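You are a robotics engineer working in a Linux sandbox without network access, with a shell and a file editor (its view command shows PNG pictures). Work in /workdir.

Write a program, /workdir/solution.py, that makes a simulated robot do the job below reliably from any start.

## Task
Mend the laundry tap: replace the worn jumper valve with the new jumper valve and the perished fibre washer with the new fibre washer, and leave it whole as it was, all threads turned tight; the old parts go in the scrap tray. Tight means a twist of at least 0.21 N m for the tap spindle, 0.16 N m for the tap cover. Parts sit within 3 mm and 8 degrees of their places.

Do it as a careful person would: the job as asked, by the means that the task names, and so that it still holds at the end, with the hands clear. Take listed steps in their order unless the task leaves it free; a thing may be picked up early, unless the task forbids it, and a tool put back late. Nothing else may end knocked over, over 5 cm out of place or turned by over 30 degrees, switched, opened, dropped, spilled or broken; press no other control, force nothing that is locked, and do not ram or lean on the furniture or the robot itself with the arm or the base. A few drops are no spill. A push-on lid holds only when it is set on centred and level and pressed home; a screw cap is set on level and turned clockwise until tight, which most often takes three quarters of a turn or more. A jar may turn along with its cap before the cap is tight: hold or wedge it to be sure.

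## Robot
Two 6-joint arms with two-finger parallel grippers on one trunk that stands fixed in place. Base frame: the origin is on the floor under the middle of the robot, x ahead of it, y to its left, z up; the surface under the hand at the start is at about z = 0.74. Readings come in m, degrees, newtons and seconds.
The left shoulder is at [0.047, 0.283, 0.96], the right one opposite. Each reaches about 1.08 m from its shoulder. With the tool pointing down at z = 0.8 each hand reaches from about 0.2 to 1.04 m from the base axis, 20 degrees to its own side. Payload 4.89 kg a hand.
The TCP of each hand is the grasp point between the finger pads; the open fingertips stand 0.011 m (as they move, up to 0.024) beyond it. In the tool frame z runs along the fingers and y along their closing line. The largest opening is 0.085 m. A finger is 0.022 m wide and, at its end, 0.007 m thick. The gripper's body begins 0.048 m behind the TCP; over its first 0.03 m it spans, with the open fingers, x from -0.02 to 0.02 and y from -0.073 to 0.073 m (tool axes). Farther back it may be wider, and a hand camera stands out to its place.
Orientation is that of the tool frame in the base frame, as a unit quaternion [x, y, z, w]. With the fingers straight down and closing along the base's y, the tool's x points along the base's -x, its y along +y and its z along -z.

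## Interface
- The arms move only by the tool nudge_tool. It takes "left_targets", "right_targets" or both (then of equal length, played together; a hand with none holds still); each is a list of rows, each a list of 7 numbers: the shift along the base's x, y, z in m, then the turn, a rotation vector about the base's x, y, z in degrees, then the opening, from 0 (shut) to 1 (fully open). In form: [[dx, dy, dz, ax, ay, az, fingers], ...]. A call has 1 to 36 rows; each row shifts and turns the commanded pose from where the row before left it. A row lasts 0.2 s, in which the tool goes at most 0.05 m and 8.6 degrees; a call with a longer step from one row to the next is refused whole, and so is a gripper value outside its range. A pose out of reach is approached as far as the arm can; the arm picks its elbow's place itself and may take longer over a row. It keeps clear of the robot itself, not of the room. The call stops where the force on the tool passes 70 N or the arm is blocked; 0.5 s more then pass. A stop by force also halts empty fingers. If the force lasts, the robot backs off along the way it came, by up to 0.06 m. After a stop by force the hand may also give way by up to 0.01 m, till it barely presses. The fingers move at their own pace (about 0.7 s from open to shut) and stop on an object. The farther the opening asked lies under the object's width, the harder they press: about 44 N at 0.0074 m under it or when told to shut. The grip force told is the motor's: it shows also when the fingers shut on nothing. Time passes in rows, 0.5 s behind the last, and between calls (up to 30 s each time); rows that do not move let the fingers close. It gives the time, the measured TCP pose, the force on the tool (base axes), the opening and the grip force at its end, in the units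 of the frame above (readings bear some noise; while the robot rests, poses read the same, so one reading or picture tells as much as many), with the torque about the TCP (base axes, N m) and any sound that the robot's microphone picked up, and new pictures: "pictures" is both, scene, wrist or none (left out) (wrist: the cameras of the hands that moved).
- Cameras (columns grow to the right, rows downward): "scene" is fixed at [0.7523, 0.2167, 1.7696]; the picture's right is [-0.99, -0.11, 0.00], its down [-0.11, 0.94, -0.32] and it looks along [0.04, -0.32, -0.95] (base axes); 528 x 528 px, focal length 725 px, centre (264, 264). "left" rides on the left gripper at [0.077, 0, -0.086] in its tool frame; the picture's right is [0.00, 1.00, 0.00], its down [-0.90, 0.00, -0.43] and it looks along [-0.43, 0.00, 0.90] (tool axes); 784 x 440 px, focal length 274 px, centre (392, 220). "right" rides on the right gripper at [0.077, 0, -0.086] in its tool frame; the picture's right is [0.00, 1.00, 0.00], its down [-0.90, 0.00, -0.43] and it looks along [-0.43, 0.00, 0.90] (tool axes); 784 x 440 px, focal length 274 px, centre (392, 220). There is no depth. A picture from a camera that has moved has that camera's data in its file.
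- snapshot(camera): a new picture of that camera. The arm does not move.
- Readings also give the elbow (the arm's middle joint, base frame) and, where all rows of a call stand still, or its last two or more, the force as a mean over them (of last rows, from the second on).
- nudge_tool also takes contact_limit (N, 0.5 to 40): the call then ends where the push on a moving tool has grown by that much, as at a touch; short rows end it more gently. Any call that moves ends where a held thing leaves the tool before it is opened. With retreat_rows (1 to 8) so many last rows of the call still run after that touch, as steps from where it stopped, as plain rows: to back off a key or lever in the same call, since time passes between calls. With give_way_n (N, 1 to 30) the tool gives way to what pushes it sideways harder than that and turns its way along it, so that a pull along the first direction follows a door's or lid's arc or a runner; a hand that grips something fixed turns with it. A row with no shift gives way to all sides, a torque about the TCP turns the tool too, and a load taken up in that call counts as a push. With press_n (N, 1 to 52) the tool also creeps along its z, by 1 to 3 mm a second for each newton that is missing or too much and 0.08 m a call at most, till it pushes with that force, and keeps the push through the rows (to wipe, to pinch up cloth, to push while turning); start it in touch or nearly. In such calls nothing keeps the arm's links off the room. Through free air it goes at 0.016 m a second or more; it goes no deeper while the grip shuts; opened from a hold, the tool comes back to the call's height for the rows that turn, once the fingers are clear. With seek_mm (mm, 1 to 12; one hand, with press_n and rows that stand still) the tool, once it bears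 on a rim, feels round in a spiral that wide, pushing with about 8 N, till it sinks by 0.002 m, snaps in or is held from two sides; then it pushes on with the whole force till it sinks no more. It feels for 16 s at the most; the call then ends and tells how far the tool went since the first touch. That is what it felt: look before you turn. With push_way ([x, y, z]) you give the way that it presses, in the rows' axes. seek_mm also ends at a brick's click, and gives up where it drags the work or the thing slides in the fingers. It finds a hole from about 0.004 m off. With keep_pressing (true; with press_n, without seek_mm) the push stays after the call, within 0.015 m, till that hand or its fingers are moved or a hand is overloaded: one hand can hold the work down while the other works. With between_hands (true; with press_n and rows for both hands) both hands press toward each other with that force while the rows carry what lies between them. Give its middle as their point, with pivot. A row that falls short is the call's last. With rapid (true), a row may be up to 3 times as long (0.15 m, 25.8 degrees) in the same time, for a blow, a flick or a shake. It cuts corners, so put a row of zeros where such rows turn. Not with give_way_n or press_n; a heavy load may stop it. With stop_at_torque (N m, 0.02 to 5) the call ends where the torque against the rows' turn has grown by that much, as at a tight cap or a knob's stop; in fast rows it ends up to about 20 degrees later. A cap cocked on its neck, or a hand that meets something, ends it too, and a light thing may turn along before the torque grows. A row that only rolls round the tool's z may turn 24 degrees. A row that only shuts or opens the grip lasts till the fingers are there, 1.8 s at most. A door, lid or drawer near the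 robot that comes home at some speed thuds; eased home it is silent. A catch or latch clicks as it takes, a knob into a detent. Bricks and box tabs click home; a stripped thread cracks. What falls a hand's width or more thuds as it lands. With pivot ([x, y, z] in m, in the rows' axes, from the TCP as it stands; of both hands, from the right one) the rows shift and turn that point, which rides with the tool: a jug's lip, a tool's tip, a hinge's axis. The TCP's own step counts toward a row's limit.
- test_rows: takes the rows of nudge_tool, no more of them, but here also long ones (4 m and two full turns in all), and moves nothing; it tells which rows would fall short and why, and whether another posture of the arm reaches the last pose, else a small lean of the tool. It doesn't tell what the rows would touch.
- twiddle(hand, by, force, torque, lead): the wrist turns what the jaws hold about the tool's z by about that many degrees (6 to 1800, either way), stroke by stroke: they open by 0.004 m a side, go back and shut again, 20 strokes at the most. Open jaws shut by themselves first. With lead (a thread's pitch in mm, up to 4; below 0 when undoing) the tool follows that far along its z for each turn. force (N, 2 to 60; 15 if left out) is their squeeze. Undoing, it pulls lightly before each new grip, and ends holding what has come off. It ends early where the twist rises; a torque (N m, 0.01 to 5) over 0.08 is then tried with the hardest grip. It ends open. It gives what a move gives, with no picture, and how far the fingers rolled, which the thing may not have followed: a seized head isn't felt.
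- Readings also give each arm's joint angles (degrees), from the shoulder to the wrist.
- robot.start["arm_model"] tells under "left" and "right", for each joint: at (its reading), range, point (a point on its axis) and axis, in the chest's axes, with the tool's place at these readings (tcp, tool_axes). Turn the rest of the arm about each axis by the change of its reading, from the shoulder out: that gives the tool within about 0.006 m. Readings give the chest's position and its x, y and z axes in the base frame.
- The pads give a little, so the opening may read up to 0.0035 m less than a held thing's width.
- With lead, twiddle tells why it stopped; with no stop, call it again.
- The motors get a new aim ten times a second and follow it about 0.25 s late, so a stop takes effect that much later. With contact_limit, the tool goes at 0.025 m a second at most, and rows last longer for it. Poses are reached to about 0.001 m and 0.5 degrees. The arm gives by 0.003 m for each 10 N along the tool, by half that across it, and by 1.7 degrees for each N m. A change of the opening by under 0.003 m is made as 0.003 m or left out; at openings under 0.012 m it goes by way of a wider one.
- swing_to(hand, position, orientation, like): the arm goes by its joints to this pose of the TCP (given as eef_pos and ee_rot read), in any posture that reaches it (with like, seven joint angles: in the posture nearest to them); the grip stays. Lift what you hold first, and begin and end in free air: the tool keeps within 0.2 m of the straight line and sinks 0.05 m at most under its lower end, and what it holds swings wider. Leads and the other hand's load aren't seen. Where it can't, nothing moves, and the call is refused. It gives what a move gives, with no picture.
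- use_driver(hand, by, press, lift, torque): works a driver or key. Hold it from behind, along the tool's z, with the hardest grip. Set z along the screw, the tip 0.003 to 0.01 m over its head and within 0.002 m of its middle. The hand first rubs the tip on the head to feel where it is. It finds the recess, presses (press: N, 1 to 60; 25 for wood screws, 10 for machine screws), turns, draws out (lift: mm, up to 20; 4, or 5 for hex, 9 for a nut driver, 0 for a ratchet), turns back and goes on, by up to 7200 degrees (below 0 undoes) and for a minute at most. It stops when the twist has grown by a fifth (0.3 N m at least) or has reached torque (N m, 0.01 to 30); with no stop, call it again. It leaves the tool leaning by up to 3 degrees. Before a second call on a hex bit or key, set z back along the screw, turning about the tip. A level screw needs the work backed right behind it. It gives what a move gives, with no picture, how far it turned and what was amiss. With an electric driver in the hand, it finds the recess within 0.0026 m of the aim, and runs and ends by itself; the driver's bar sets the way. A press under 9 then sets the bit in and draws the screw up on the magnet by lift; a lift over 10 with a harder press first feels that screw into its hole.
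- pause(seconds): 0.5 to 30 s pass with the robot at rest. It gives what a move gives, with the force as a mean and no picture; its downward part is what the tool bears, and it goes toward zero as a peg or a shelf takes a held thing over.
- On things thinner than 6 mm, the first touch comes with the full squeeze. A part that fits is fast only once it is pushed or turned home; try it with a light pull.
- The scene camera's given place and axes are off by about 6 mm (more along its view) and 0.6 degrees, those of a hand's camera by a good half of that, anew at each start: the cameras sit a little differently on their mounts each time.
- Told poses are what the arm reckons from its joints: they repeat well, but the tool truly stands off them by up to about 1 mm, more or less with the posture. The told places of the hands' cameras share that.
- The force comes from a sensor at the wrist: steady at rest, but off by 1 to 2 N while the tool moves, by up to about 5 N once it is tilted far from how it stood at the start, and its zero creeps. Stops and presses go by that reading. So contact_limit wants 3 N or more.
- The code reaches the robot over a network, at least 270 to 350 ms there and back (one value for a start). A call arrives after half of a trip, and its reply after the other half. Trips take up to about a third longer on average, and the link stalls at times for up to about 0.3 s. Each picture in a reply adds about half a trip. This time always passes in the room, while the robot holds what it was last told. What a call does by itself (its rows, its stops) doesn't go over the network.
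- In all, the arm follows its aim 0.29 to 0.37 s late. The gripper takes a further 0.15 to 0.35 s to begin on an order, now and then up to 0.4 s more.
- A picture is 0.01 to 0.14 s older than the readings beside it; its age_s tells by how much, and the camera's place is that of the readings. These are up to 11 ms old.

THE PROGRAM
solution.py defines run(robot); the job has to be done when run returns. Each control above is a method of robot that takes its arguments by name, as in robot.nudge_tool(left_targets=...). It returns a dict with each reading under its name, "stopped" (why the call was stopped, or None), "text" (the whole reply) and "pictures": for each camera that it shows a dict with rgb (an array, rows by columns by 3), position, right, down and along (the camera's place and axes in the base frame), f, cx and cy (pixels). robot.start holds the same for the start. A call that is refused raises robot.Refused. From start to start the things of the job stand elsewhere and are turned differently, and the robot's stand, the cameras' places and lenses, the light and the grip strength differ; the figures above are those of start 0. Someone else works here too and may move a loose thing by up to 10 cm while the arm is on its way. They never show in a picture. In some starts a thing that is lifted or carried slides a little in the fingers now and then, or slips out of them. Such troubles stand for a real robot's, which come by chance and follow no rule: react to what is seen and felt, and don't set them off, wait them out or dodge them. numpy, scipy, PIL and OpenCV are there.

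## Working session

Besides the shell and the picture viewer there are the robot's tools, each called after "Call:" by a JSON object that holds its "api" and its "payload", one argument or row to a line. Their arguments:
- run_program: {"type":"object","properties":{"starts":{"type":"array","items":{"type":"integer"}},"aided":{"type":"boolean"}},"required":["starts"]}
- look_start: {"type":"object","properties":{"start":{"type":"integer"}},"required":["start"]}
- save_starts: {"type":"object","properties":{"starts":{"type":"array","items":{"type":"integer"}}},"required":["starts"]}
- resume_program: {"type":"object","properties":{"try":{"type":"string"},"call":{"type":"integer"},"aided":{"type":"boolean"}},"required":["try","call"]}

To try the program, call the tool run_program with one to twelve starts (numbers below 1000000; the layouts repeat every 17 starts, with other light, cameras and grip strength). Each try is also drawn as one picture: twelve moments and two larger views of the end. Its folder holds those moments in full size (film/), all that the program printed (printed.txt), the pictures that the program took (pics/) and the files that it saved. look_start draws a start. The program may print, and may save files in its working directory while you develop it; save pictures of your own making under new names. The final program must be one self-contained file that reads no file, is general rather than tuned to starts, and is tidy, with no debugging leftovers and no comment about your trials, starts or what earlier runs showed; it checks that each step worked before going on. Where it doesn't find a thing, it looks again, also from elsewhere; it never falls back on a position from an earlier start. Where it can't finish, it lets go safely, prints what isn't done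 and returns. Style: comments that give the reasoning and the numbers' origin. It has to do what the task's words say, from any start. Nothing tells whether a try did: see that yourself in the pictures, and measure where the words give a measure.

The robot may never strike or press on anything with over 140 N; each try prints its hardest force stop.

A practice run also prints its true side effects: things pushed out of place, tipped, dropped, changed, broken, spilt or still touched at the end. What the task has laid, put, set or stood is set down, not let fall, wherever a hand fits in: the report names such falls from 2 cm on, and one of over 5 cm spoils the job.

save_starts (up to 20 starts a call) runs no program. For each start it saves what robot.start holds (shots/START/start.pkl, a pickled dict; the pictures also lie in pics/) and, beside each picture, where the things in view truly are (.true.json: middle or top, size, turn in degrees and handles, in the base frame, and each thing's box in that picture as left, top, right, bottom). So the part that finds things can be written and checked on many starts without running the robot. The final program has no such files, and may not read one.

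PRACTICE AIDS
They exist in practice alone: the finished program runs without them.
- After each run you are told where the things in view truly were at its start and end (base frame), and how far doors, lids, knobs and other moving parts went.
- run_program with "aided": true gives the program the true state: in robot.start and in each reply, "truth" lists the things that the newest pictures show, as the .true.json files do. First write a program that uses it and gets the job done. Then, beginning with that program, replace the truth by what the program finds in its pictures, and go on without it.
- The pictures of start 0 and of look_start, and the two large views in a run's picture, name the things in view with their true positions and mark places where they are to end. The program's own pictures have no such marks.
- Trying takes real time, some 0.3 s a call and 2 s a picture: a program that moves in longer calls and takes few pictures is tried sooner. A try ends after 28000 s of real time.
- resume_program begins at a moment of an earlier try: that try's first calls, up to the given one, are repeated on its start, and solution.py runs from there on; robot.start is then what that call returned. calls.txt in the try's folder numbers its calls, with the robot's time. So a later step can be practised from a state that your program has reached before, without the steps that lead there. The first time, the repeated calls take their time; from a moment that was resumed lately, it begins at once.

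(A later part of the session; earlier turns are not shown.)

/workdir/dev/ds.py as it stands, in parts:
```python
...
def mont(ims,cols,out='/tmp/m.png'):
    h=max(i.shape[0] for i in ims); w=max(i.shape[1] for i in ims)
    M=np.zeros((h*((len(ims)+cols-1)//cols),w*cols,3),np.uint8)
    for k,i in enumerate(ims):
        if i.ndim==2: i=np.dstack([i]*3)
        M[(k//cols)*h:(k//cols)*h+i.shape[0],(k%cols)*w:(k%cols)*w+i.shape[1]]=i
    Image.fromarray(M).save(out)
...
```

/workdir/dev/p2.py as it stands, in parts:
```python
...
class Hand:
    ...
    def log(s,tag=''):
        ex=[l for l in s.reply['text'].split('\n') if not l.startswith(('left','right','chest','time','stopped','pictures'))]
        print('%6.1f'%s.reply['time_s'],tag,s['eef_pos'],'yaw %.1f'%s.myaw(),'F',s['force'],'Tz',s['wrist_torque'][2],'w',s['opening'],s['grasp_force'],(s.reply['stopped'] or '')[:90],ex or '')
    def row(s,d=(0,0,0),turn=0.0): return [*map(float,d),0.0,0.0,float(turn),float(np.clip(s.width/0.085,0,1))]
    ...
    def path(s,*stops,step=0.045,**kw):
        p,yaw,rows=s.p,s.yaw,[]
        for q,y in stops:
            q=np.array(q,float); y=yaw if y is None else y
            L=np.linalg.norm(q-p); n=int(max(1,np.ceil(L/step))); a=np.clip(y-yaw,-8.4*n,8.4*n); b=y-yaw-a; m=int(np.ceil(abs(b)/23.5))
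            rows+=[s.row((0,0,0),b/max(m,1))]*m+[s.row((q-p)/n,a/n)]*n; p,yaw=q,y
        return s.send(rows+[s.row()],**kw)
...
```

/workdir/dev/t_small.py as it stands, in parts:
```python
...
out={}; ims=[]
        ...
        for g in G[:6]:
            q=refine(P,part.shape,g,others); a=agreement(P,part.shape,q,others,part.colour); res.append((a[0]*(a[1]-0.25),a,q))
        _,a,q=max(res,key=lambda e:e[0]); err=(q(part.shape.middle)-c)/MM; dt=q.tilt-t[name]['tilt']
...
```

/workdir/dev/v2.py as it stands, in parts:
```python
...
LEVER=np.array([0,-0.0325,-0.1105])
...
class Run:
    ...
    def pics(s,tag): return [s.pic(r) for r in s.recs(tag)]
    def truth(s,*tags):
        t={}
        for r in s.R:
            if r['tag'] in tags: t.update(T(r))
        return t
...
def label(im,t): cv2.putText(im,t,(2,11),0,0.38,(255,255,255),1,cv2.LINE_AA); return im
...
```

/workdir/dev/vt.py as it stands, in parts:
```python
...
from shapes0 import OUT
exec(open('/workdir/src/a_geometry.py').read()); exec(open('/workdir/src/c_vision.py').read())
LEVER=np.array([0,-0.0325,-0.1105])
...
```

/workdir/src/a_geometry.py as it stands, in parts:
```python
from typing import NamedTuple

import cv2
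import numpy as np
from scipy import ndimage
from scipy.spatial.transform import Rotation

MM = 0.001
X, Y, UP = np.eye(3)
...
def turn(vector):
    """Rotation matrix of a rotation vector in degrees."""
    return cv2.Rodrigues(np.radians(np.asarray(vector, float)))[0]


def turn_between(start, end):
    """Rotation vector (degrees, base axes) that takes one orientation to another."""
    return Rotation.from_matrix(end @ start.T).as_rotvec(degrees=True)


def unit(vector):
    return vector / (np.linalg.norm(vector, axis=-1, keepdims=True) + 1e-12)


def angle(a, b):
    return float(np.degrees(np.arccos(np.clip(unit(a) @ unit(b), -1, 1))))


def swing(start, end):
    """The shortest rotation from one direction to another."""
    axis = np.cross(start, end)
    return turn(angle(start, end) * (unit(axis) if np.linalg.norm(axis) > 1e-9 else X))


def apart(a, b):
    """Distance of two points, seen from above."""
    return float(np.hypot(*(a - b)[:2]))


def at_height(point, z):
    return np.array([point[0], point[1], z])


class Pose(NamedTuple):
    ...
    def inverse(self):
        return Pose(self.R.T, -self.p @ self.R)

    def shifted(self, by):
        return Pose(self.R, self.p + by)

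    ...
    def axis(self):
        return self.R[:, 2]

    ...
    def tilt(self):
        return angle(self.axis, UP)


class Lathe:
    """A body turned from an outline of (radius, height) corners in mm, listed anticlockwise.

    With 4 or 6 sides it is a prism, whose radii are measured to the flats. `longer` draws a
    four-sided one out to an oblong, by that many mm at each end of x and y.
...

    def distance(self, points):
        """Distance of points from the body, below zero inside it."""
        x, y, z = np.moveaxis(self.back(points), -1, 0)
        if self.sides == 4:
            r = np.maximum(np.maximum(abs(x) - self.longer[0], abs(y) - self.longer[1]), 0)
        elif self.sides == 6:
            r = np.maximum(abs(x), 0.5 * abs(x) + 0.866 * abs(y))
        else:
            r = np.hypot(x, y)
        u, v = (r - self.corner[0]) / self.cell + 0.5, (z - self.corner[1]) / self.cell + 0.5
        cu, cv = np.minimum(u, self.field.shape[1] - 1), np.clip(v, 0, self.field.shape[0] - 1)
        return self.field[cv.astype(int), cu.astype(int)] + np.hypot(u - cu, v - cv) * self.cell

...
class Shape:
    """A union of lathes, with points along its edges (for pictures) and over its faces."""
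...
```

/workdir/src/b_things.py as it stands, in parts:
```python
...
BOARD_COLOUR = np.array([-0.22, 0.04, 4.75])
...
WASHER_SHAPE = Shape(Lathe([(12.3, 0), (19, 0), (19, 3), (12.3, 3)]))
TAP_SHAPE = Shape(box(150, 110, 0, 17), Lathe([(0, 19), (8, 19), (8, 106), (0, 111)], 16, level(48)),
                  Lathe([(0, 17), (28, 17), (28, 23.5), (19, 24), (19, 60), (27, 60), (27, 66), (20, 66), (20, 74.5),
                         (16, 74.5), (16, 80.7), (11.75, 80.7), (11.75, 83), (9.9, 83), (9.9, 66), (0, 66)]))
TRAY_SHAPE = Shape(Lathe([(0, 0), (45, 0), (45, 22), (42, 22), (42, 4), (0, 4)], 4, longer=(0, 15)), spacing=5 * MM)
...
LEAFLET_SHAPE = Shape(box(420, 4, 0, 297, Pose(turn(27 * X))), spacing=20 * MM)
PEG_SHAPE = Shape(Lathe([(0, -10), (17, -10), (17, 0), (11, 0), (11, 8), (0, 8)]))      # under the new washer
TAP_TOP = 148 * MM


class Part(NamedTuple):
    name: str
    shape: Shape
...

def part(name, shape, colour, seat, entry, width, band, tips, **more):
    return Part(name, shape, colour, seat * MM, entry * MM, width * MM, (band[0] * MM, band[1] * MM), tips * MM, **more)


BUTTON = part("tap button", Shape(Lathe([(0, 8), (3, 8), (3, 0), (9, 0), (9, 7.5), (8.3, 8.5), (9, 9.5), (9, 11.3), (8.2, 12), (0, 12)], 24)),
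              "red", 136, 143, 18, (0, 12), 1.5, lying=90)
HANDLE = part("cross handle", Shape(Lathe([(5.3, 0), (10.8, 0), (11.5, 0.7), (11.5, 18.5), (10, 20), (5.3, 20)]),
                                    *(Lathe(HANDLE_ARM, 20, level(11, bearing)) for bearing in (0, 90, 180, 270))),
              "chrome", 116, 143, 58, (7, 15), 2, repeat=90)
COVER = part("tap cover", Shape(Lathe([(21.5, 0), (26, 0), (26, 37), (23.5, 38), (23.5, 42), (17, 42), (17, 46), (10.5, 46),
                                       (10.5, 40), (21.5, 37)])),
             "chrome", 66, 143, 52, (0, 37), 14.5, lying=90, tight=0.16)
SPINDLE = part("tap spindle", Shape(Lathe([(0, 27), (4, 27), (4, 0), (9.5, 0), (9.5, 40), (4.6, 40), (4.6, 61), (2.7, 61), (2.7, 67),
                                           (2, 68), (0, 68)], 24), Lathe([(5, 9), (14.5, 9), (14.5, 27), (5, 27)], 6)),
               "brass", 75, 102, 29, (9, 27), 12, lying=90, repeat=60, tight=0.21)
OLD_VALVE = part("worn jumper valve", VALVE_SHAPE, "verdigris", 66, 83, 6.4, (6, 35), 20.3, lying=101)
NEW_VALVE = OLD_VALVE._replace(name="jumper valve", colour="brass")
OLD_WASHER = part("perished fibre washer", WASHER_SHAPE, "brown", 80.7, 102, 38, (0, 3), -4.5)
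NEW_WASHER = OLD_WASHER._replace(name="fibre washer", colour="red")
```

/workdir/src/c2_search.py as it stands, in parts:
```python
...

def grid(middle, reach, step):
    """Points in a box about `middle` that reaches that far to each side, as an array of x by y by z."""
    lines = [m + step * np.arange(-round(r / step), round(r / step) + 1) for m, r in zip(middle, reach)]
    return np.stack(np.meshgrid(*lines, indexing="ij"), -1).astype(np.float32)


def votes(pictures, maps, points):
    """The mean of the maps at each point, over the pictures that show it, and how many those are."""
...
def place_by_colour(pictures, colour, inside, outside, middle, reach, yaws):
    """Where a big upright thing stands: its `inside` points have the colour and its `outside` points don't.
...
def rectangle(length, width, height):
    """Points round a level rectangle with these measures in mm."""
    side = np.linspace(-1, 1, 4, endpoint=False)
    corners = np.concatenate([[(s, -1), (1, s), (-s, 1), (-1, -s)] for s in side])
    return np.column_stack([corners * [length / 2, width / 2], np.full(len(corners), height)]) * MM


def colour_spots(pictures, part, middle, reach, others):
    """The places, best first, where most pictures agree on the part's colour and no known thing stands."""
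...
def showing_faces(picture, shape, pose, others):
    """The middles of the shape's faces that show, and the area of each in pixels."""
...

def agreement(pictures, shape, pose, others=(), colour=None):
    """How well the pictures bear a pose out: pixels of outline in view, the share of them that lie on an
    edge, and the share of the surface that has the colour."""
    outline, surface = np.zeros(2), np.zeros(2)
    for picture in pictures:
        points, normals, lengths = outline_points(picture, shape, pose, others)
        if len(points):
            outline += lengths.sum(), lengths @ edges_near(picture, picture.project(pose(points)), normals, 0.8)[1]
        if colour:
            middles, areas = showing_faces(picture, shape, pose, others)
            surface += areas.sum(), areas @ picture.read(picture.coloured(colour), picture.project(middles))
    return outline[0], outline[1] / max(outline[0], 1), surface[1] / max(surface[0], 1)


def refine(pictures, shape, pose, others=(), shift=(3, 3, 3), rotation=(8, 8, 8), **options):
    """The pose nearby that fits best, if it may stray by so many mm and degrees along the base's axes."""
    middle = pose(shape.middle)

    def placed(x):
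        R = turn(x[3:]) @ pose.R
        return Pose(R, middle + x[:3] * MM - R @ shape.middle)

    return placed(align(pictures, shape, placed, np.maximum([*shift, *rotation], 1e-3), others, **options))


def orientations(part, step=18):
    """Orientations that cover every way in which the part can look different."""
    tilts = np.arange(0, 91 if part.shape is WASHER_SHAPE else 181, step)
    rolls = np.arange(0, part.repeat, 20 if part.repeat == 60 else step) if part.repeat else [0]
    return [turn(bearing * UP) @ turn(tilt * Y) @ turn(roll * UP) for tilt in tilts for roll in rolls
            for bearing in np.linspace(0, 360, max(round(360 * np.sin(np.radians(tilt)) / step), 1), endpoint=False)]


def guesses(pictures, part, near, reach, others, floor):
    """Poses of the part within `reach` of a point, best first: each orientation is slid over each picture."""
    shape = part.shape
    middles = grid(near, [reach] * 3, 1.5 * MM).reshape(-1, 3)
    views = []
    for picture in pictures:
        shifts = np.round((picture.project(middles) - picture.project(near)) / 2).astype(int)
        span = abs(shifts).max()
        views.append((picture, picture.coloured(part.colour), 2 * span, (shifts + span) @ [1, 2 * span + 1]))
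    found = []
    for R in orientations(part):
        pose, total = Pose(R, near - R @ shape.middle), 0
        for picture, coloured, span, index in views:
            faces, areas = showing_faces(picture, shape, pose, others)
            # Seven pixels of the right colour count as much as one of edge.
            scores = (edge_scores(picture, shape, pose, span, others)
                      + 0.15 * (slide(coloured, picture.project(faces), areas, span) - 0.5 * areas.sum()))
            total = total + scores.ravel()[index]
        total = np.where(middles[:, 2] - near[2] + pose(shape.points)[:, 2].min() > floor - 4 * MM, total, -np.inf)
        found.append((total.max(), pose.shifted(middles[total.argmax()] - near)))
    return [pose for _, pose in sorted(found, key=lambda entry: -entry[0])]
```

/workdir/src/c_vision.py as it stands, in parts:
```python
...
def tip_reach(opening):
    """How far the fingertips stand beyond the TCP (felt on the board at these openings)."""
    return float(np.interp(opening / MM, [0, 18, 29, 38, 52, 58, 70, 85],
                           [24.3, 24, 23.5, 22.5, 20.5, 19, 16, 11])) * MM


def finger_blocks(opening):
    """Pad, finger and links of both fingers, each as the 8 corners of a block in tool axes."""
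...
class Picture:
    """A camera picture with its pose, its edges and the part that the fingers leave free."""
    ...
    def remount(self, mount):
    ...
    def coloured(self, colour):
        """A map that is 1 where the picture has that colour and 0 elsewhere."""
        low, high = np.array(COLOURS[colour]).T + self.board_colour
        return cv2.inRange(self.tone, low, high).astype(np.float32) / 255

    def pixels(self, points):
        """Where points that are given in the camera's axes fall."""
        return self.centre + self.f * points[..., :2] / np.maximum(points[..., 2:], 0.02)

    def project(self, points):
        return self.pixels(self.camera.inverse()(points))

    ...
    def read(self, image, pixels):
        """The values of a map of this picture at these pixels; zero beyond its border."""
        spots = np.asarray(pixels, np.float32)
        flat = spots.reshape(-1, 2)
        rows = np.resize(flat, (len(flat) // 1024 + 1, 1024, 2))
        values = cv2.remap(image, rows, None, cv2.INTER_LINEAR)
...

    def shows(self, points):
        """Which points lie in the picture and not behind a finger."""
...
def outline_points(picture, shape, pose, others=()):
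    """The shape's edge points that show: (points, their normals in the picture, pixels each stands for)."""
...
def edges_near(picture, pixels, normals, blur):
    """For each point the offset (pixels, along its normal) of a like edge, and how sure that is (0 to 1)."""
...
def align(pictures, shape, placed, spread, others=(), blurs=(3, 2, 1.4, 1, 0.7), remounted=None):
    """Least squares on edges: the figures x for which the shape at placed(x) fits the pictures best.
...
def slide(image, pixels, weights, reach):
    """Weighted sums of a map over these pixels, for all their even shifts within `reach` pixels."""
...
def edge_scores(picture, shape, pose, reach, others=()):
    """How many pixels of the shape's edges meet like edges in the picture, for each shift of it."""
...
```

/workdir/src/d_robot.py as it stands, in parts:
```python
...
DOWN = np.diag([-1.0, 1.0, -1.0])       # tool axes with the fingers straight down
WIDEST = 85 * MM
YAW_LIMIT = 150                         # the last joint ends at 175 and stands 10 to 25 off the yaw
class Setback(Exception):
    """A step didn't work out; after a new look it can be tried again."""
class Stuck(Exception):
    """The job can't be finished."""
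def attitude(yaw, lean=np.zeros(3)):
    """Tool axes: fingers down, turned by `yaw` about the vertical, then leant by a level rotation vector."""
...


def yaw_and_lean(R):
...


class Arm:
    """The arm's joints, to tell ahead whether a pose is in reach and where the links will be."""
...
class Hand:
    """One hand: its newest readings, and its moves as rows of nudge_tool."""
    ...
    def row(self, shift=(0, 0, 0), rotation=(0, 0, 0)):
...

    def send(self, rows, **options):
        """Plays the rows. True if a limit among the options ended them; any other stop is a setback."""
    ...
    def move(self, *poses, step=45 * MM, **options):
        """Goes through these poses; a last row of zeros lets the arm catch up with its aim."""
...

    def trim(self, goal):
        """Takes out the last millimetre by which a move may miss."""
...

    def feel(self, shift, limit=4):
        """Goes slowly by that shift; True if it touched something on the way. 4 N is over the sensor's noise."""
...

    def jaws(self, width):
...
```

```bash
cd /workdir && python - <<'E'
s=open('src/a_geometry.py').read()
s=s.replace('''from typing import NamedTuple

import cv2
import numpy as np
from scipy import ndimage
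''','''import copy
from typing import NamedTuple

import cv2
import numpy as np
from scipy import ndimage
from scipy.optimize import least_squares
''')
s=s.replace('''    def distance(self, points):
        """Distance of points from the body, below zero inside it."""''','''    def raised(self, by):
        twin = copy.copy(self)
        twin.place = self.place.shifted(by * UP)
        twin.back = twin.place.inverse()
        return twin

    def distance(self, points):
        """Distance of points from the body, below zero inside it."""''')
s=s.replace('''        return angle(self.axis, UP)

''','''        return angle(self.axis, UP)

    @property
    def yaw(self):
        return float(np.degrees(np.arctan2(self.R[1, 0], self.R[0, 0])))

''')
s=s.replace('''def at_height(point, z):''','''def wrapped(degrees, period=360):
    return (degrees + period / 2) % period - period / 2


def at_height(point, z):''')
open('src/a_geometry.py','w').write(s)

s=open('src/b_things.py').read()
s=s.replace("[(0, 8), (3, 8), (3, 0), (9, 0), (9, 7.5), (8.3, 8.5), (9, 9.5), (9, 11.3), (8.2, 12), (0, 12)]","[(0, 8), (3, 8), (3, 0), (9, 0), (9, 7), (8.5, 8.5), (8.9, 10), (8.8, 12), (0, 12)]")
s=s.replace('''PEG_SHAPE = Shape(Lathe([(0, -10), (17, -10), (17, 0), (11, 0), (11, 8), (0, 8)]))      # under the new washer
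TAP_TOP = 148 * MM
''','''TAP_TOP = 148 * MM
PITCH, THREAD_TURNS = 1.5 * MM, 4       # of both threads, as felt in undoing them
# What a part may stand on: the table, the board, the tray's floor, the washer's peg, the tap's plate.
SUPPORTS = np.array([-9, 0, 4, 10, 18]) * MM
''')
s+='''

def mounted(*parts):
    """The lathes of these parts at their places on the tap."""
    return [lathe.raised(part.seat) for part in parts for lathe in part.shape.lathes]
'''
s=s.replace('''def part(name,''','''def part_in_mm(name,''').replace('= part("','= part_in_mm("')
open('src/b_things.py','w').write(s)

s=open('src/c2_search.py').read()
a=s.index('def agreement('); b=s.index('def refine(')
s=s[:a]+'''class Match(NamedTuple):
    outline: float          # pixels of outline in view
    edges: float            # the share of them that lie on an edge
    surface: float          # pixels of surface in view
    colour: float           # the share of them that have the colour

    @property
    def score(self):
        return self.outline * (self.edges - 0.25) + COLOUR_WEIGHT * self.surface * (self.colour - 0.5)


def match(pictures, shape, pose, others=(), colour=None):
    """How well the pictures bear a pose out."""
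    outline, surface = np.zeros(2), np.zeros(2)
    for picture in pictures:
        points, normals, lengths = outline_points(picture, shape, pose, others)
        if len(points):
            outline += lengths.sum(), lengths @ edges_near(picture, picture.project(pose(points)), normals, 0.8)[1]
        if colour:
            middles, areas = showing_faces(picture, shape, pose, others)
            surface += areas.sum(), areas @ picture.read(picture.coloured(colour), picture.project(middles))
    return Match(outline[0], outline[1] / max(outline[0], 1), surface[0], surface[1] / max(surface[0], 1))


def drift(picture, shape, pose, others=()):
    """How far the shape seems to be from that pose, across the line of sight; infinite if it isn't near."""
    reach = 24
    scores = edge_scores(picture, shape, pose, reach, others)
    best = np.array(np.unravel_index(scores.argmax(), scores.shape))
    depth = picture.camera.inverse()(pose(shape.middle))[2]
    return np.linalg.norm(2 * best - reach) * depth / picture.f if scores.max() > 0 else np.inf


def gap(points, bodies):
    """The least distance of the points from these (shape, pose) bodies, as far as it is under 0.1 m."""
    least = 0.1
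    for shape, pose in bodies:
        local = pose.inverse()(points)
        near = local[np.linalg.norm(local - shape.middle, axis=-1) < shape.radius + least]
        least = min(least, shape.distance(near).min(initial=least))
    return least


'''+s[b:]
s=s.replace('''            # Seven pixels of the right colour count as much as one of edge.
''','').replace("+ 0.15 * (slide(","+ COLOUR_WEIGHT * (slide(")
s=s.replace('''def grid(middle''','''COLOUR_WEIGHT = 0.1     # for a small part, surface then counts about half as much as outline


def grid(middle''',1)
s=s.replace("tilts = np.arange(0, 91 if part.shape is WASHER_SHAPE else 181, step)","tilts = np.arange(0, 181 if part.lying else 91, step)       # washer and handle look alike either way up")
s+='''

def recognise(pictures, part, near, others, floor):
    """The pose of the part near a point that the pictures bear out best, of those that don't sink into other things."""
    poses = (pose for pose in guesses(pictures, part, near, 15 * MM, others, floor)
             if gap(pose(part.shape.points), others) > -4 * MM)
    poses = [refine(pictures, part.shape, pose, others) for pose, _ in zip(poses, range(8))]
    return max(poses, key=lambda pose: match(pictures, part.shape, pose, others, part.colour).score, default=None)


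def calibrated(pictures, mount, tap):
    """The hand camera's true mount and the tap's place, from pictures all round the whole tap.

    As the hand turns, an error of the mount turns with it and one of the tap's place doesn't.
    """
    head = Shape(*mounted(BUTTON, HANDLE))
    whole = Shape(*mounted(BUTTON, HANDLE, COVER), *TAP_SHAPE.lathes)
    middle, reach, seen = tap(head.middle), 30, []
    for picture in pictures:
        picture.remount(mount)
        scores = edge_scores(picture, head, tap, reach)
        seen.append(picture.project(middle) + 2 * np.array(np.unravel_index(scores.argmax(), scores.shape))[::-1] - reach)

    def mount_at(x):
        return Pose(turn(x[:3]) @ mount.R, mount.p + x[3:6] * MM)

    def tap_at(x):
        return Pose(turn(x[8] * UP) @ tap.R, tap.p + np.append(x[6:8], 0) * MM)

    def misfit(x):
        return np.concatenate([x / [0.5, 0.5, 0.5, 5, 5, 5, 20, 20, 5]] + [
            picture.pixels((picture.told @ mount_at(x)).inverse()(tap_at(x)(head.middle))) - pixel
            for picture, pixel in zip(pictures, seen)])

    rough = least_squares(misfit, np.zeros(9), loss="soft_l1").x
    x = rough + align(pictures, whole, lambda x: tap_at(rough + x), [1, 1, 1, 5, 5, 5, 5, 5, 5],
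                      blurs=(3, 2, 2, 1.4, 1.4, 1, 1, 0.7, 0.7), remounted=lambda x: mount_at(rough + x))
    return mount_at(x), tap_at(x), match(pictures, whole, tap_at(x))


class Ground:
    """The bench from above: where the board is bare, and where something bulky stands that isn't of the job."""
    STEP = 3 * MM

    def __init__(self, pictures, tap, known):
        self.points = grid(tap.p - [0.14, 0.03, 0], (0.36, 0.27, 0), self.STEP)[:, :, 0]
        self.middle, self.radius = self.points.mean((0, 1)), 0.5
        self.top = tap.p[2] + 45 * MM       # heights can't be seen this way; this is a low basket's
        bare, seen = votes(pictures, [picture.coloured("board") for picture in pictures], self.points)
        edgy = votes(pictures, [abs(picture.edges) for picture in pictures], self.points)[0]
        # The table has nearly the board's colour, so the board is the smooth stretch round the tap.
        stretches = ndimage.label((bare > 0.6) & (edgy < 0.2) & (seen > 1.5))[0]
        around = np.bincount(stretches[self.cells(tap(rectangle(200, 160, 0)))], minlength=2)
        self.room = ndimage.distance_transform_edt(np.pad(stretches == 1 + around[1:].argmax(), 1))[1:-1, 1:-1] * self.STEP
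        covered = (bare < 0.15) & (seen > 1.5)
        for shape, pose in known:
            covered &= shape.distance(pose.inverse()(self.points)) > 15 * MM
        # Only what is over 6 cm across counts: the parts themselves are smaller.
        self.clear = ndimage.distance_transform_edt(~ndimage.binary_opening(covered, np.ones((21, 21)))) * self.STEP

    def cells(self, points):
        index = np.round((points - self.points[0, 0])[..., :2] / self.STEP).astype(int)
        return tuple(np.moveaxis(np.clip(index, 0, np.array(self.points.shape[:2]) - 1), -1, 0))

    def distance(self, points):
        return np.hypot(self.clear[self.cells(points)], np.maximum(points[..., 2] - self.top, 0))
'''
open('src/c2_search.py','w').write(s)
E
sed -i 's/res.append((a\[0\]\*(a\[1\]-0.25),a,q))/res.append((a.score,a,q))/; s/agreement(/match(/g' dev/t_small.py dev/t_big.py
cat > dev/t_gr.py <<'E'
exec(open('dev/v2.py').read())
ims=[]
for d in sorted(glob.glob('runs/025_*'))[0:12]:
    r=Run(d); t=r.truth('start','clear','survey0'); P=r.pics('survey0')
    tr=t['scrap tray']; tray=Pose(turn(tr['yaw']*UP),at_height(np.array(tr['centre']),0.749))
    t0=time.time(); g=Ground(P,r.tap,[(TAP_SHAPE,r.tap),(TRAY_SHAPE,tray)])
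    im=np.zeros(g.room.shape+(3,),np.uint8); im[...,1]=np.clip(g.room/0.05,0,1)*200+55*(g.room>0); im[...,0]=(g.clear==0)*255
    v=g.cells(np.array(t['jumper valve']['centre'])); im[v]=(255,255,255)
    b=g.cells(r.tap.p+[-0.355,0,0]); im[b[0],:,2]=255
    ims.append(label(cv2.resize(im.transpose(1,0,2)[::-1],None,fx=1.6,fy=1.6,interpolation=cv2.INTER_NEAREST),d[-3:]))
    P=r.pics('calib'); t1=time.time()
    m,tp,mt=calibrated(P,Pose(np.eye(3),LEVER),Pose(turn(4*UP),r.tap.p+[0.005,-0.004,0]))
    tt=np.array(t['tap button']['centre']); print(d[-3:],(tp.p-tt)[:2]/MM,(r.tap.p-tt)[:2]/MM,round(tp.yaw,1),(m.p-r.mount.p)/MM,np.array(mt),'%.1f %.1f'%(t1-t0,time.time()-t1))
mont(ims,4)
E
python dev/t_gr.py
```

```text
121 [ 0.16 -0.23] [0.25 0.04] 0.8 [-0.19  0.64 -0.34] [17469.54     0.41     0.       0.  ] 0.4 2.6
122 [-0.12 -0.48] [-0.04 -0.26] 0.6 [ 0.09  0.55 -0.26] [17134.74     0.44     0.       0.  ] 0.3 2.6
123 [0.32 0.03] [0.38 0.11] 0.7 [0.13 0.2  0.19] [17395.5      0.49     0.       0.  ] 0.4 3.2
125 [-0.32 -0.46] [-0.28 -0.33] 0.8 [ 0.    0.38 -0.44] [16995.02     0.47     0.       0.  ] 0.3 2.7
126 [-0.02 -0.46] [-0.1  -0.32] 0.9 [-0.29  0.54 -0.22] [17402.69     0.45     0.       0.  ] 0.4 3.4
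127 [-0.05 -0.46] [-0.1  -0.28] 1.1 [-0.    1.31 -0.35] [17142.87     0.44     0.       0.  ] 0.3 2.8
128 [-0.15 -0.46] [ 0.06 -0.19] 0.8 [-0.    0.54 -0.13] [17159.23     0.37     0.       0.  ] 0.3 2.7
129 [0.52 0.11] [0.44 0.2 ] 1.2 [-0.44  0.8   0.51] [17559.65     0.39     0.       0.  ] 0.3 2.8
130 [-0.39  0.74] [-0.43  0.75] 0.5 [0.28 0.16 0.06] [17284.28     0.5      0.       0.  ] 0.3 2.5
131 [-0.33 -0.07] [-0.29  0.15] 0.9 [-0.19  0.91 -0.43] [17329.43     0.47     0.       0.  ] 0.3 2.8
132 [ 0.07 -0.51] [-0.07 -0.36] 0.9 [-0.27  1.19 -0.  ] [17356.76     0.42     0.       0.  ] 0.3 2.4
134 [ 0.09 -0.19] [ 0.06 -0.06] 0.7 [-0.36  0.79 -0.25] [17314.       0.46     0.       0.  ] 0.3 2.1
```

View /tmp/m.png

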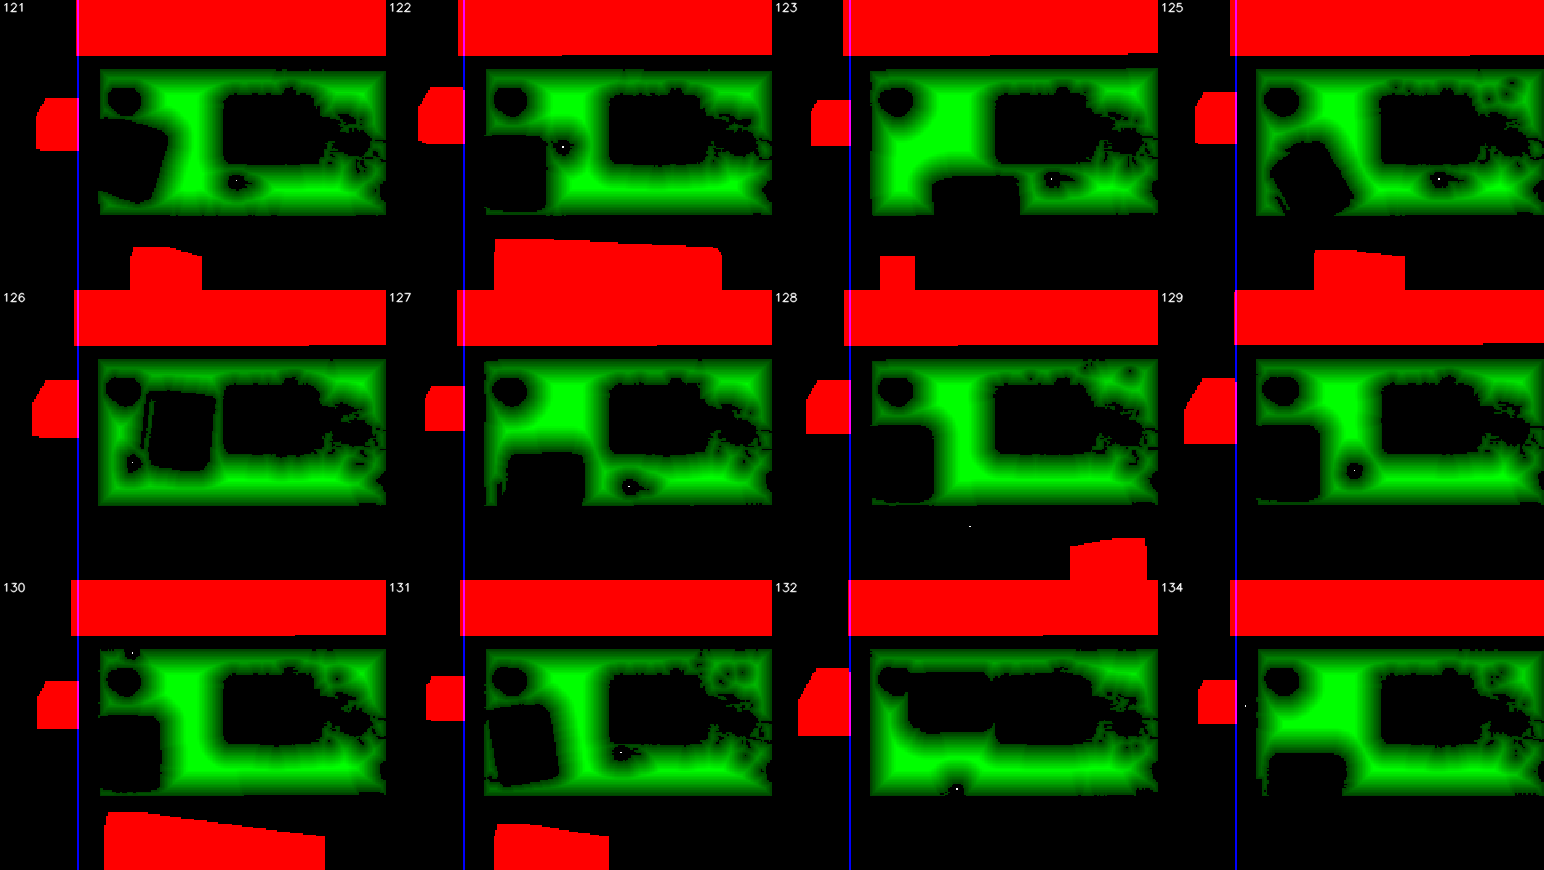

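```bash
cd /workdir && sed -i 's/covered = (bare < 0.15) \& (seen > 1.5)/covered = (bare < 0.15) \& (seen > 0.5)/' src/c2_search.py && cat > src/e_bench.py <<'E'


# ---------------------------------------------------------------- looking at the bench

BODY_BLOCKS = np.array([[(x, y, z) for z in heights for x, y in ((x0, -half), (x1, -half), (x1, half), (x0, half))]
                        for x0, x1, half, heights in ((-20, 20, 30, (-48, -78)),        # palm
                                                      (-55, 98, 38, (-76, -115)),       # camera and its bracket
                                                      (-42, 42, 42, (-115, -145)))]) * MM
LINK_RADIUS = 65 * MM


def hand_points(opening):
    """Points all over fingers, palm and camera, in tool axes."""
    sections = np.concatenate([finger_blocks(opening), BODY_BLOCKS]).reshape(-1, 2, 4, 3)
    rings = np.linspace(sections, np.roll(sections, 1, 2), 3, endpoint=False)
    return np.linspace(rings[:, :, 0], rings[:, :, 1], 6).reshape(-1, 3)


class Bench:
    """What is known of the things on the bench, and the looks that keep it true."""

    def __init__(self, robot, hand):
        self.robot, self.hand, self.arm = robot, hand, Arm(robot.start, hand.side)
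        told = Picture(robot.start["pictures"][hand.side]).told
        self.mount = Pose(p=told.inverse()(hand.pose.p) * -1)
        self.board_colour = BOARD_COLOUR
        self.z = 0.74 - SUPPORTS[0]     # the board's top: from the told height of the table, until it is felt
        self.tap = self.tray = self.leaflet = self.ground = None
        self.places = {}                # part: where it was last seen or put
        self.unsure = set()             # parts that may since have come to rest any way up
        self.surveys = 0

    @property
    def high(self):
        """A height for the TCP at which the hand and what it holds pass over the whole tap."""
        return self.z + TAP_TOP + 55 * MM

    def seat(self, part):
        return self.tap.shifted(part.seat * UP)

    def on_tap(self, pose):
        return apart(pose.p, self.tap.p) < 30 * MM and pose.p[2] > self.z + 50 * MM

    def bodies(self, but=None):
        things = [(TAP_SHAPE, self.tap), (TRAY_SHAPE, self.tray), (LEAFLET_SHAPE, self.leaflet),
                  *((part.shape, pose) for part, pose in self.places.items() if part is not but)]
        return [(shape, pose) for shape, pose in things if pose is not None]

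    def obstacles(self, but=None):
        return self.bodies(but) + ([(self.ground, Pose())] if self.ground else [])

    def arm_gap(self, tool):
        """How far the arm's links stay from everything with the tool at that pose; below zero if it is out of reach."""
        links = self.arm.links(tool) if abs(yaw_and_lean(tool.R)[0]) < YAW_LIMIT + 3 else None
        return -1 if links is None else min(gap(links, self.obstacles()), links[:, 2].min() - self.z) - LINK_RADIUS

    def travel(self, goal):
        """Up, across and down, so that nothing is in the way."""
        here, z = self.hand.pose, max(self.high, goal.p[2])
        self.hand.move(Pose(here.R, at_height(here.p, max(z, here.p[2]))), Pose(goal.R, at_height(goal.p, z)), goal)

    def picture(self):
        data = self.robot.snapshot(camera=self.hand.side)["pictures"][self.hand.side]
        return Picture(data, self.mount, self.hand.pose, self.hand["opening"], self.board_colour)

    def pictures_from(self, views):
        """A picture from each view, or from as near to it as the arm reaches."""
        pictures = []
        for view in views:
            nearer = unit(at_height(self.arm.points[0] - view.p, 0))
            view = next((v for v in (view.shifted(nearer * k * 0.02) for k in range(15))
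                         if self.arm.links(v) is not None), None)
            if view and pictures:
                self.hand.move(view)
            elif view:
                self.travel(view)
            if view:
                pictures.append(self.picture())
        return pictures

    def look_at(self, point):
        """Three slanting pictures from all round a point, from as low as the hand can turn freely."""
        self.hand.width = WIDEST
        for z in (*np.arange(max(point[2] + 0.06, self.z + 0.11), self.high, 0.03), self.high):
            views = [Pose(R, at_height(point, z) + 0.02 * R[:, 0]) for R in map(attitude, np.arange(-120, 121, 30))]
            swept = np.concatenate([view(hand_points(WIDEST)) for view in views])
            if gap(swept, self.obstacles()) > 35 * MM and self.arm_gap(views[4]) > 25 * MM:
                break
        return self.pictures_from(views[::4] if self.hand.yaw < 0 else views[::-4])

    def spot_tap(self, pictures, middle, reach):
        """The tap by its green plate, or None. The spout tells its two ends apart."""
        inside = np.concatenate([rectangle(135, 95, 18), rectangle(110, 75, 18)])
        pose, contrast = place_by_colour(pictures, "green", inside, rectangle(180, 140, 9), at_height(middle, self.z),
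                                         reach, np.arange(-90, 90, 10))
        if contrast < 0.35:
            return None
        poses = [refine(pictures, TAP_SHAPE, Pose(turn(half * UP) @ pose.R, pose.p), shift=(6, 6, 0), rotation=(0, 0, 6),
                        blurs=(4, 3, 3, 2, 2, 1.4, 1)) for half in (0, 180)]
        return max(poses, key=lambda pose: match(pictures, TAP_SHAPE, pose).score)

    def move_tap(self, pose):
        """Notes a new place of the tap; the parts on it have gone along."""
        for part, place in self.places.items():
            if self.on_tap(place):
                self.places[part] = pose @ self.tap.inverse() @ place
        self.tap = pose

    def survey(self):
        """Pictures of the whole board, each time from other places; they renew tray, leaflet and ground."""
        self.hand.width = WIDEST
        side = (0, 1, -1)[self.surveys % 3]
        self.surveys += 1
        stops = [(-32, -2, 0), (-22, -9, 0), (-14, 4, 0), (-4, -9, 0), (-3, 5, 0), (2, -3, 0), (-2, -3, 100), (-20, -3, 100)]
        return self.pictures_from([Pose(attitude(yaw + 45 * side), at_height(self.tap.p + [x / 100, y / 100 + 0.03 * side, 0],
                                                                              self.high + 0.01)) for x, y, yaw in stops])

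    def take_stock(self, pictures):
        """Finds tray, leaflet and bare board in the pictures of a survey."""
        middle = self.tap.p - [0.1, 0.05, 0]
        tray, contrast = place_by_colour(pictures, "yellow", np.concatenate([rectangle(84, 114, 20), rectangle(50, 70, 5)]),
                                         rectangle(104, 134, 14), middle, (0.32, 0.24), np.arange(-90, 90, 10))
        self.tray = refine(pictures, TRAY_SHAPE, tray, shift=(4, 4, 0), rotation=(0, 0, 4)) if contrast > 0.6 else None
        sheet = LEAFLET_SHAPE.lathes[0].place
        inside = sheet(np.array([(x, 2, z) for x in range(-200, 201, 100) for z in (6, 12, 60, 140)]) * MM)
        outside = np.concatenate([np.array([(x, y, 0) for x in range(-200, 201, 100) for y in (8, 18)]) * MM,
                                  sheet(np.array([(x, 2, z) for x in (-222, 222) for z in (10, 40, 80, 140)]) * MM)])
        leaflet, contrast = place_by_colour(pictures, "paper", inside, outside, self.tap.p + [0, -0.25, SUPPORTS[0]],
                                            (0.25, 0.2), np.arange(-40, 41, 10))
        self.leaflet = leaflet if contrast > 0.45 else self.leaflet
        self.ground = Ground(pictures, self.tap, self.bodies())

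    def look_round(self):
        """A new survey, after something wasn't where it had been."""
        pictures = self.survey()
        if match(pictures, TAP_SHAPE, self.tap, self.bodies()[1:]).edges < 0.3:
            self.move_tap(self.spot_tap(pictures, self.tap.p, (0.15, 0.15)) or self.tap)
        self.take_stock(pictures)
        return pictures

    def first_look(self):
        """Finds the tap, measures the hand camera's mount on it, feels its height and takes stock."""
        hand, ahead = self.hand, np.array([0.7, -0.1, self.z])
        scene = Picture(self.robot.snapshot(camera="scene")["pictures"]["scene"])
        self.tap = self.spot_tap([scene], ahead, (0.35, 0.4)) or Pose(p=ahead)
        # The hand starts over the leaflet's top, and comes down only once it is above the board.
        above = max(hand.pose.p[2], self.z + 0.32)
        hand.move(Pose(attitude(0), at_height(hand.pose.p, above)), Pose(attitude(0), at_height(self.tap.p - 0.32 * X, above)))
        for _ in range(3):
            survey = self.survey()
            tap = self.spot_tap(survey, self.tap.p, (0.2, 0.2))
            if tap is None:
                continue
            stops = [(0, 0, 40, 0), (-50, 30, 50, -75), (0, 0, 40, -150), (-20, -50, 100, -150), (-50, 0, 100, 0),
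                     (-50, -40, 40, 75), (0, 30, 60, 150)]
            close = self.pictures_from([Pose(attitude(yaw), tap.p + TAP_TOP * UP + np.array(shift) * MM) for *shift, yaw in stops])
            mount, self.tap, fit = calibrated(close, self.mount, tap)
            if fit.edges > 0.3:
                break
        else:
            raise Stuck("the tap wasn't found")
        self.z = self.feel_button() - TAP_TOP
        self.mount, self.tap, _ = calibrated(close, mount, Pose(self.tap.R, at_height(self.tap.p, self.z)))
        ring = self.tap(np.concatenate([rectangle(190, 150, 0), rectangle(220, 170, 0)]))
        self.board_colour = np.median(np.concatenate([p.read(p.tone, p.project(ring))[p.shows(ring)] for p in close]), 0)
        for picture in survey:
            picture.board_colour = self.board_colour
            picture.remount(self.mount)
        self.places = {part: self.seat(part) for part in (BUTTON, HANDLE, COVER, SPINDLE, OLD_VALVE, OLD_WASHER)}
        self.take_stock(survey)
        for part in (NEW_WASHER, NEW_VALVE):
            self.search(part, survey)

    def feel_button(self):
        """The height of the button's top, by a touch with the shut fingertips."""
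        self.hand.width = 0
        self.travel(Pose(attitude(0), self.tap.p + (TAP_TOP + tip_reach(0) + 15 * MM) * UP))
        if not self.hand.feel(-25 * MM * UP):
            raise Setback("no button was felt on the tap")
        return self.hand.pose.p[2] - tip_reach(0) + 0.3 * MM        # the pads give that much at a touch

    def settled(self, pictures, part, pose):
        """The pose made upright, and set on what it stands on, where the pictures allow that."""
        shape, others = part.shape, self.bodies(part)
        if pose.tilt > 90 and not part.lying:
            pose = pose @ Pose(turn(180 * X), 2 * shape.middle[2] * UP)
        if pose.tilt > 25:
            return pose
        yaw = Pose(swing(pose.axis, UP) @ pose.R).yaw if part.repeat else 0
        rotation = (0, 0, 6 if part.repeat else 0)
        upright = refine(pictures, shape, Pose(turn(yaw * UP), pose(shape.middle) - shape.middle), others, rotation=rotation)
        heights = self.z + ([part.seat, part.seat + PITCH * THREAD_TURNS * bool(part.tight)] * np.ones(2)
                            if self.on_tap(upright) else SUPPORTS)
        z = heights[abs(heights - upright.p[2]).argmin()]
        if abs(z - upright.p[2]) < 2 * MM:
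            upright = refine(pictures, shape, Pose(upright.R, at_height(upright.p, z)), others, (2, 2, 0), rotation, blurs=(1.4, 1, 0.7))
        free, held = (match(pictures, shape, p, others, part.colour).score for p in (pose, upright))
        return upright if held > free - 0.15 * abs(free) else pose

    def seen_in(self, pictures, part, pose):
        """True if the pictures show the part at that pose. Right poses have shares from 0.4 up."""
        if pose is None:
            return False
        fit = match(pictures, part.shape, pose, self.bodies(part), part.colour)
        return fit.outline > 60 and fit.edges > 0.35 and fit.colour > 0.35

    def search(self, part, pictures, middle=None, reach=(0.36, 0.25, 0.085)):
        """Notes the likeliest place of the part in these pictures; False if there is none."""
        middle = self.tap.p + [-0.12, -0.03, 0.075] if middle is None else middle
        others, best = self.bodies(part), (0, None)
        spots = [s for s in colour_spots(pictures, part, middle, reach, others) if self.ground.distance(s) > 0]
        for spot in spots[:4]:
            # The three pictures that have the spot nearest do.
            views = sorted((p for p in pictures if p.shows(spot)), key=lambda p: np.linalg.norm(p.camera.p - spot))[:3]
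            pose = recognise(views, part, spot, others, self.z + SUPPORTS[0]) if len(views) > 1 else None
            if self.seen_in(views, part, pose):
                best = max(best, (match(views, part.shape, pose, others, part.colour).edges, pose), key=lambda entry: entry[0])
        if best[1]:
            self.places[part] = best[1]
            self.unsure.add(part)
        return best[1] is not None

    def follow_tap(self, pictures):
        """Checks the tap's place in close pictures of it; False if it has gone from there."""
        others = self.bodies()[1:]
        tap = refine(pictures, TAP_SHAPE, self.tap, others, (3, 3, 0), (0, 0, 3))
        if match(pictures, TAP_SHAPE, tap, others).edges < 0.3:
            return False
        # The first measure, from seven pictures, is the better one unless the tap has really moved.
        if apart(tap.p, self.tap.p) > 1.2 * MM or abs(wrapped(tap.yaw - self.tap.yaw)) > 2:
            self.move_tap(tap)
        return True

    def look_closely(self, part):
        """Looks for the part where it should be; True if it is there or close by."""
        near = self.places[part](part.shape.middle)
        pictures = self.look_at(near)
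        if self.on_tap(self.places[part]) and not self.follow_tap(pictures):
            return False
        others = self.bodies(part)
        pose = None if part in self.unsure else refine(pictures, part.shape, self.places[part], others)
        if not self.seen_in(pictures, part, pose):
            pose = recognise(pictures, part, near, others, self.z + SUPPORTS[0])
        if not self.seen_in(pictures, part, pose):
            return False
        self.places[part] = self.settled(pictures, part, pose)
        self.unsure.discard(part)
        return True

    def find(self, part):
        """The part's pose from a close look: where it should be, or else wherever a survey shows it."""
        if part in self.places and self.look_closely(part):
            return self.places[part]
        for _ in range(3):
            tap = self.tap
            pictures = self.look_round()
            went_along = tap is not self.tap and part in self.places and self.on_tap(self.places[part])
            if (went_along or self.search(part, pictures)) and self.look_closely(part):
                return self.places[part]
        raise Stuck(f"the {part.name} wasn't found")

    def find_tray(self):
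        for _ in range(4):
            if self.tray:
                pictures = self.look_at(self.tray.p)
                others = [body for body in self.bodies() if body[0] is not TRAY_SHAPE]
                self.tray = refine(pictures, TRAY_SHAPE, self.tray, others, (4, 4, 1), (0, 0, 4))
                if match(pictures, TRAY_SHAPE, self.tray, others).edges > 0.35:
                    return self.tray
            self.look_round()
        raise Stuck("the scrap tray wasn't found")
E
cat > src/f_plan.py <<'E'


# ---------------------------------------------------------------- choosing grips and places

MOST_LEAN = 62          # degrees; beyond it the gripper's body comes down on the board


class Grip(NamedTuple):
    tool: Pose          # where the hand closes
    held: Pose          # the part, in tool axes
    pitch: float        # the tool's angle from the part's axis, about the closing line
    width: float
    opening: float


def cheapest(options, room_for):
    """Of (cost, option) pairs the best that leaves 1 mm of room; each mm short of 6 adds to the cost."""
    best, least = None, np.inf
    for cost, option in sorted(options, key=lambda entry: entry[0]):
        if cost >= least:
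            break
        room = room_for(option) / MM
        cost += 2 * max(6 - room, 0)
        if room > 1 and cost < least:
            best, least = option, cost
    return best


class Planner:
    """Finds grips and set-downs that keep hand and arm off everything on the bench."""

    def __init__(self, bench):
        self.bench = bench
        self.failed = []        # tool poses on the way to which the fingers met something

    def floor_under(self, part, pose):
        return min(self.bench.z, pose(part.shape.points)[:, 2].min())

    def grips(self, part, pose, yaw, slanting):
        """(cost, grip) for the square grips, from straight along the part's axis, and perhaps slanting ones.

        Costs are about a point for each ten degrees of lean.
        """
        if part.repeat:
            frame, rolls = pose, range(0, 360, 30 if part is SPINDLE and pose.tilt > 45 else part.repeat)
        else:       # a round part may be turned about its axis till its y is level
            bearing = np.degrees(np.arctan2(pose.axis[1], pose.axis[0])) if 1 < pose.tilt < 179 else 0
            frame, rolls = Pose(turn(bearing * UP) @ turn(pose.tilt * Y), pose.p), range(0, 360, 15)
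        band = np.outer(np.arange(*part.band, 0.5 * MM), UP)
        for roll in rolls:
            width = part.width / np.cos(np.radians(wrapped(roll, part.repeat or 15)))
            tip = tip_reach(width)
            for pitch in range(-180, 180, 12) if slanting else [0]:
                R = turn(roll * UP) @ turn(pitch * Y) @ DOWN
                tool_yaw, lean = yaw_and_lean(frame.R @ R)
                if np.linalg.norm(lean) > MOST_LEAN or abs(tool_yaw) > YAW_LIMIT + 2:
                    continue
                # A washer that lies flat can't be taken as deep as one that stands free.
                deepest = self.floor_under(part, pose) - pose.p[2] + 0.4 * MM if pose.tilt < 1 else -1
                places = [(0, (max(part.tips, deepest) + tip) * UP)] if pitch == 0 else []
                for along, across, depth in itertools.product((0.2, 0.5, 0.8), (0, -7, 7), (12, 8, 5, 3)) if slanting else ():
                    p = np.interp(along, (0, 1), part.band) * UP - R @ [across * MM, 0, tip - depth * MM]
                    x, _, z = ((band - p) @ R).T
                    # The length of the part's side that lies well inside the pads.
                    touching = ((abs(x) < 9.5 * MM) & (z < tip - 2 * MM) & (z > tip - 34 * MM)).sum() * 0.5
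                    if touching >= min(7, np.ptp(part.band) / MM - 0.5):
                        places.append((12 + 40 / touching, p))
                for (cost, p), margin in itertools.product(places, (16, 9)):
                    tool = frame @ Pose(R, p)
                    cost += np.linalg.norm(lean) / 10 + abs(tool_yaw - yaw) / 60 + (16 - margin) / 4
                    cost += 10 * sum(np.linalg.norm(tool.p - f.p) < 0.02 and np.linalg.norm(turn_between(tool.R, f.R)) < 25
                                     for f in self.failed)
                    yield cost, Grip(tool, tool.inverse() @ pose, pitch, width, width + margin * MM)

    def backed_off(self, part, grip, tool):
        """The tool drawn back along its axis till the open fingers are 12 mm clear of the part."""
        return tool.shifted(-tool.axis * (tip_reach(grip.opening) - grip.held(part.shape.points)[:, 2].min() + 12 * MM))

    def hand_room(self, part, grip, tool, floor):
        """The least gap to other things as the hand comes down and in to that pose, and closes."""
        wide, shut = hand_points(grip.opening), hand_points(grip.width + 1 * MM)
        there = tool(np.concatenate([wide, shut]))
        height = there[:, 2].min() - floor
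        if height < 0.3 * MM:
            return 0
        back = self.backed_off(part, grip, tool).p - tool.p
        way = [back * s for s in (0.2, 0.4, 0.7, 1)] + [back + UP * z for z in (0.02, 0.05, 0.1)]
        obstacles = self.bench.obstacles(part)
        room = gap(there, obstacles)
        for check in (lambda: gap(tool(wide) + np.array(way)[:, None], obstacles), lambda: self.bench.arm_gap(tool) - 10 * MM):
            room = min(room, check()) if room > 1 * MM else room
        return room

    def grip_room(self, part, grip):
        own, pose = [(part.shape, grip.held)], grip.tool @ grip.held
        # Only the pads may meet the part.
        if gap(hand_points(grip.width + 2 * MM), own) < 0.2 * MM:
            return 0
        return self.hand_room(part, grip, grip.tool, self.floor_under(part, pose))

    def square_grip(self, part, pose, yaw):
        return cheapest(self.grips(part, pose, yaw, False), lambda grip: self.grip_room(part, grip))

    def leans(self, grip, tilt):
        """The leans of the tool that would leave the held part at that tilt."""
        return [lean for lean in {wrapped(grip.pitch + tilt), wrapped(grip.pitch - tilt)} if abs(lean) <= MOST_LEAN]

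    def set_down(self, part, grip, tilt, spots):
        """The tool's pose for setting the held part down at that tilt on one of the spots (best first), or None."""
        options = []
        for lean, heading in itertools.product(self.leans(grip, tilt), range(-180, 180, 15)):
            R = turn(heading * UP) @ turn(lean * Y) @ DOWN
            resting = Pose(R) @ grip.held
            foot = at_height(resting(part.shape.middle), resting(part.shape.points)[:, 2].min())
            # A lying part is best taken again from the robot's side, away from the leaflet.
            cost = abs(heading) / 60 + (angle(resting.axis, Y - X) / 10 if 45 < tilt < 135 else 0)
            options += [(cost + 2 * rank, (Pose(R, spot - foot), spot[2])) for rank, spot in enumerate(spots)]

        def room_for(option):
            tool, floor = option
            points = (tool @ grip.held)(part.shape.points)
            aloft = points[points[:, 2] > floor + 2 * MM]
            room = gap(aloft + 4 * MM * UP, self.bench.obstacles(part))
            return min(room + 2 * MM, self.hand_room(part, grip, tool.shifted(1 * MM * UP), floor)) if room > 1 * MM else 0

        best = cheapest(options, room_for)
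        return best and best[0]

    def transfer(self, part, pose, yaw, tilts, spots):
        """A grip and a set-down that leave the part at the first of these tilts that can be reached."""
        square = self.square_grip(part, pose, yaw) if pose.tilt < 1 else None
        place = square and self.set_down(part, square, 0, spots)
        if place:
            return square, place
        grips = list(self.grips(part, pose, yaw, True))
        for tilt in tilts:
            def room_for(grip):
                room = self.grip_room(part, grip)
                return room if room > 1 * MM and self.set_down(part, grip, tilt, spots) else 0

            grip = cheapest([(cost + min(map(abs, self.leans(grip, tilt))) / 10, grip)
                             for cost, grip in grips if self.leans(grip, tilt)], room_for)
            if grip:
                return grip, self.set_down(part, grip, tilt, spots)
        raise Setback(f"no way was found to take the {part.name} and set it down")

    def board_spots(self, part, upright):
        """Three roomy places on the bare board, well apart; the best one first."""
        bench, ground = self.bench, self.bench.ground
        room = np.min([ground.room] + [shape.distance(pose.inverse()(ground.points + 3 * MM * UP))
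                                       for shape, pose in bench.bodies(part)], axis=0)
        # A slanting hand wants the open middle; parked parts leave it free for that and stay near the tap.
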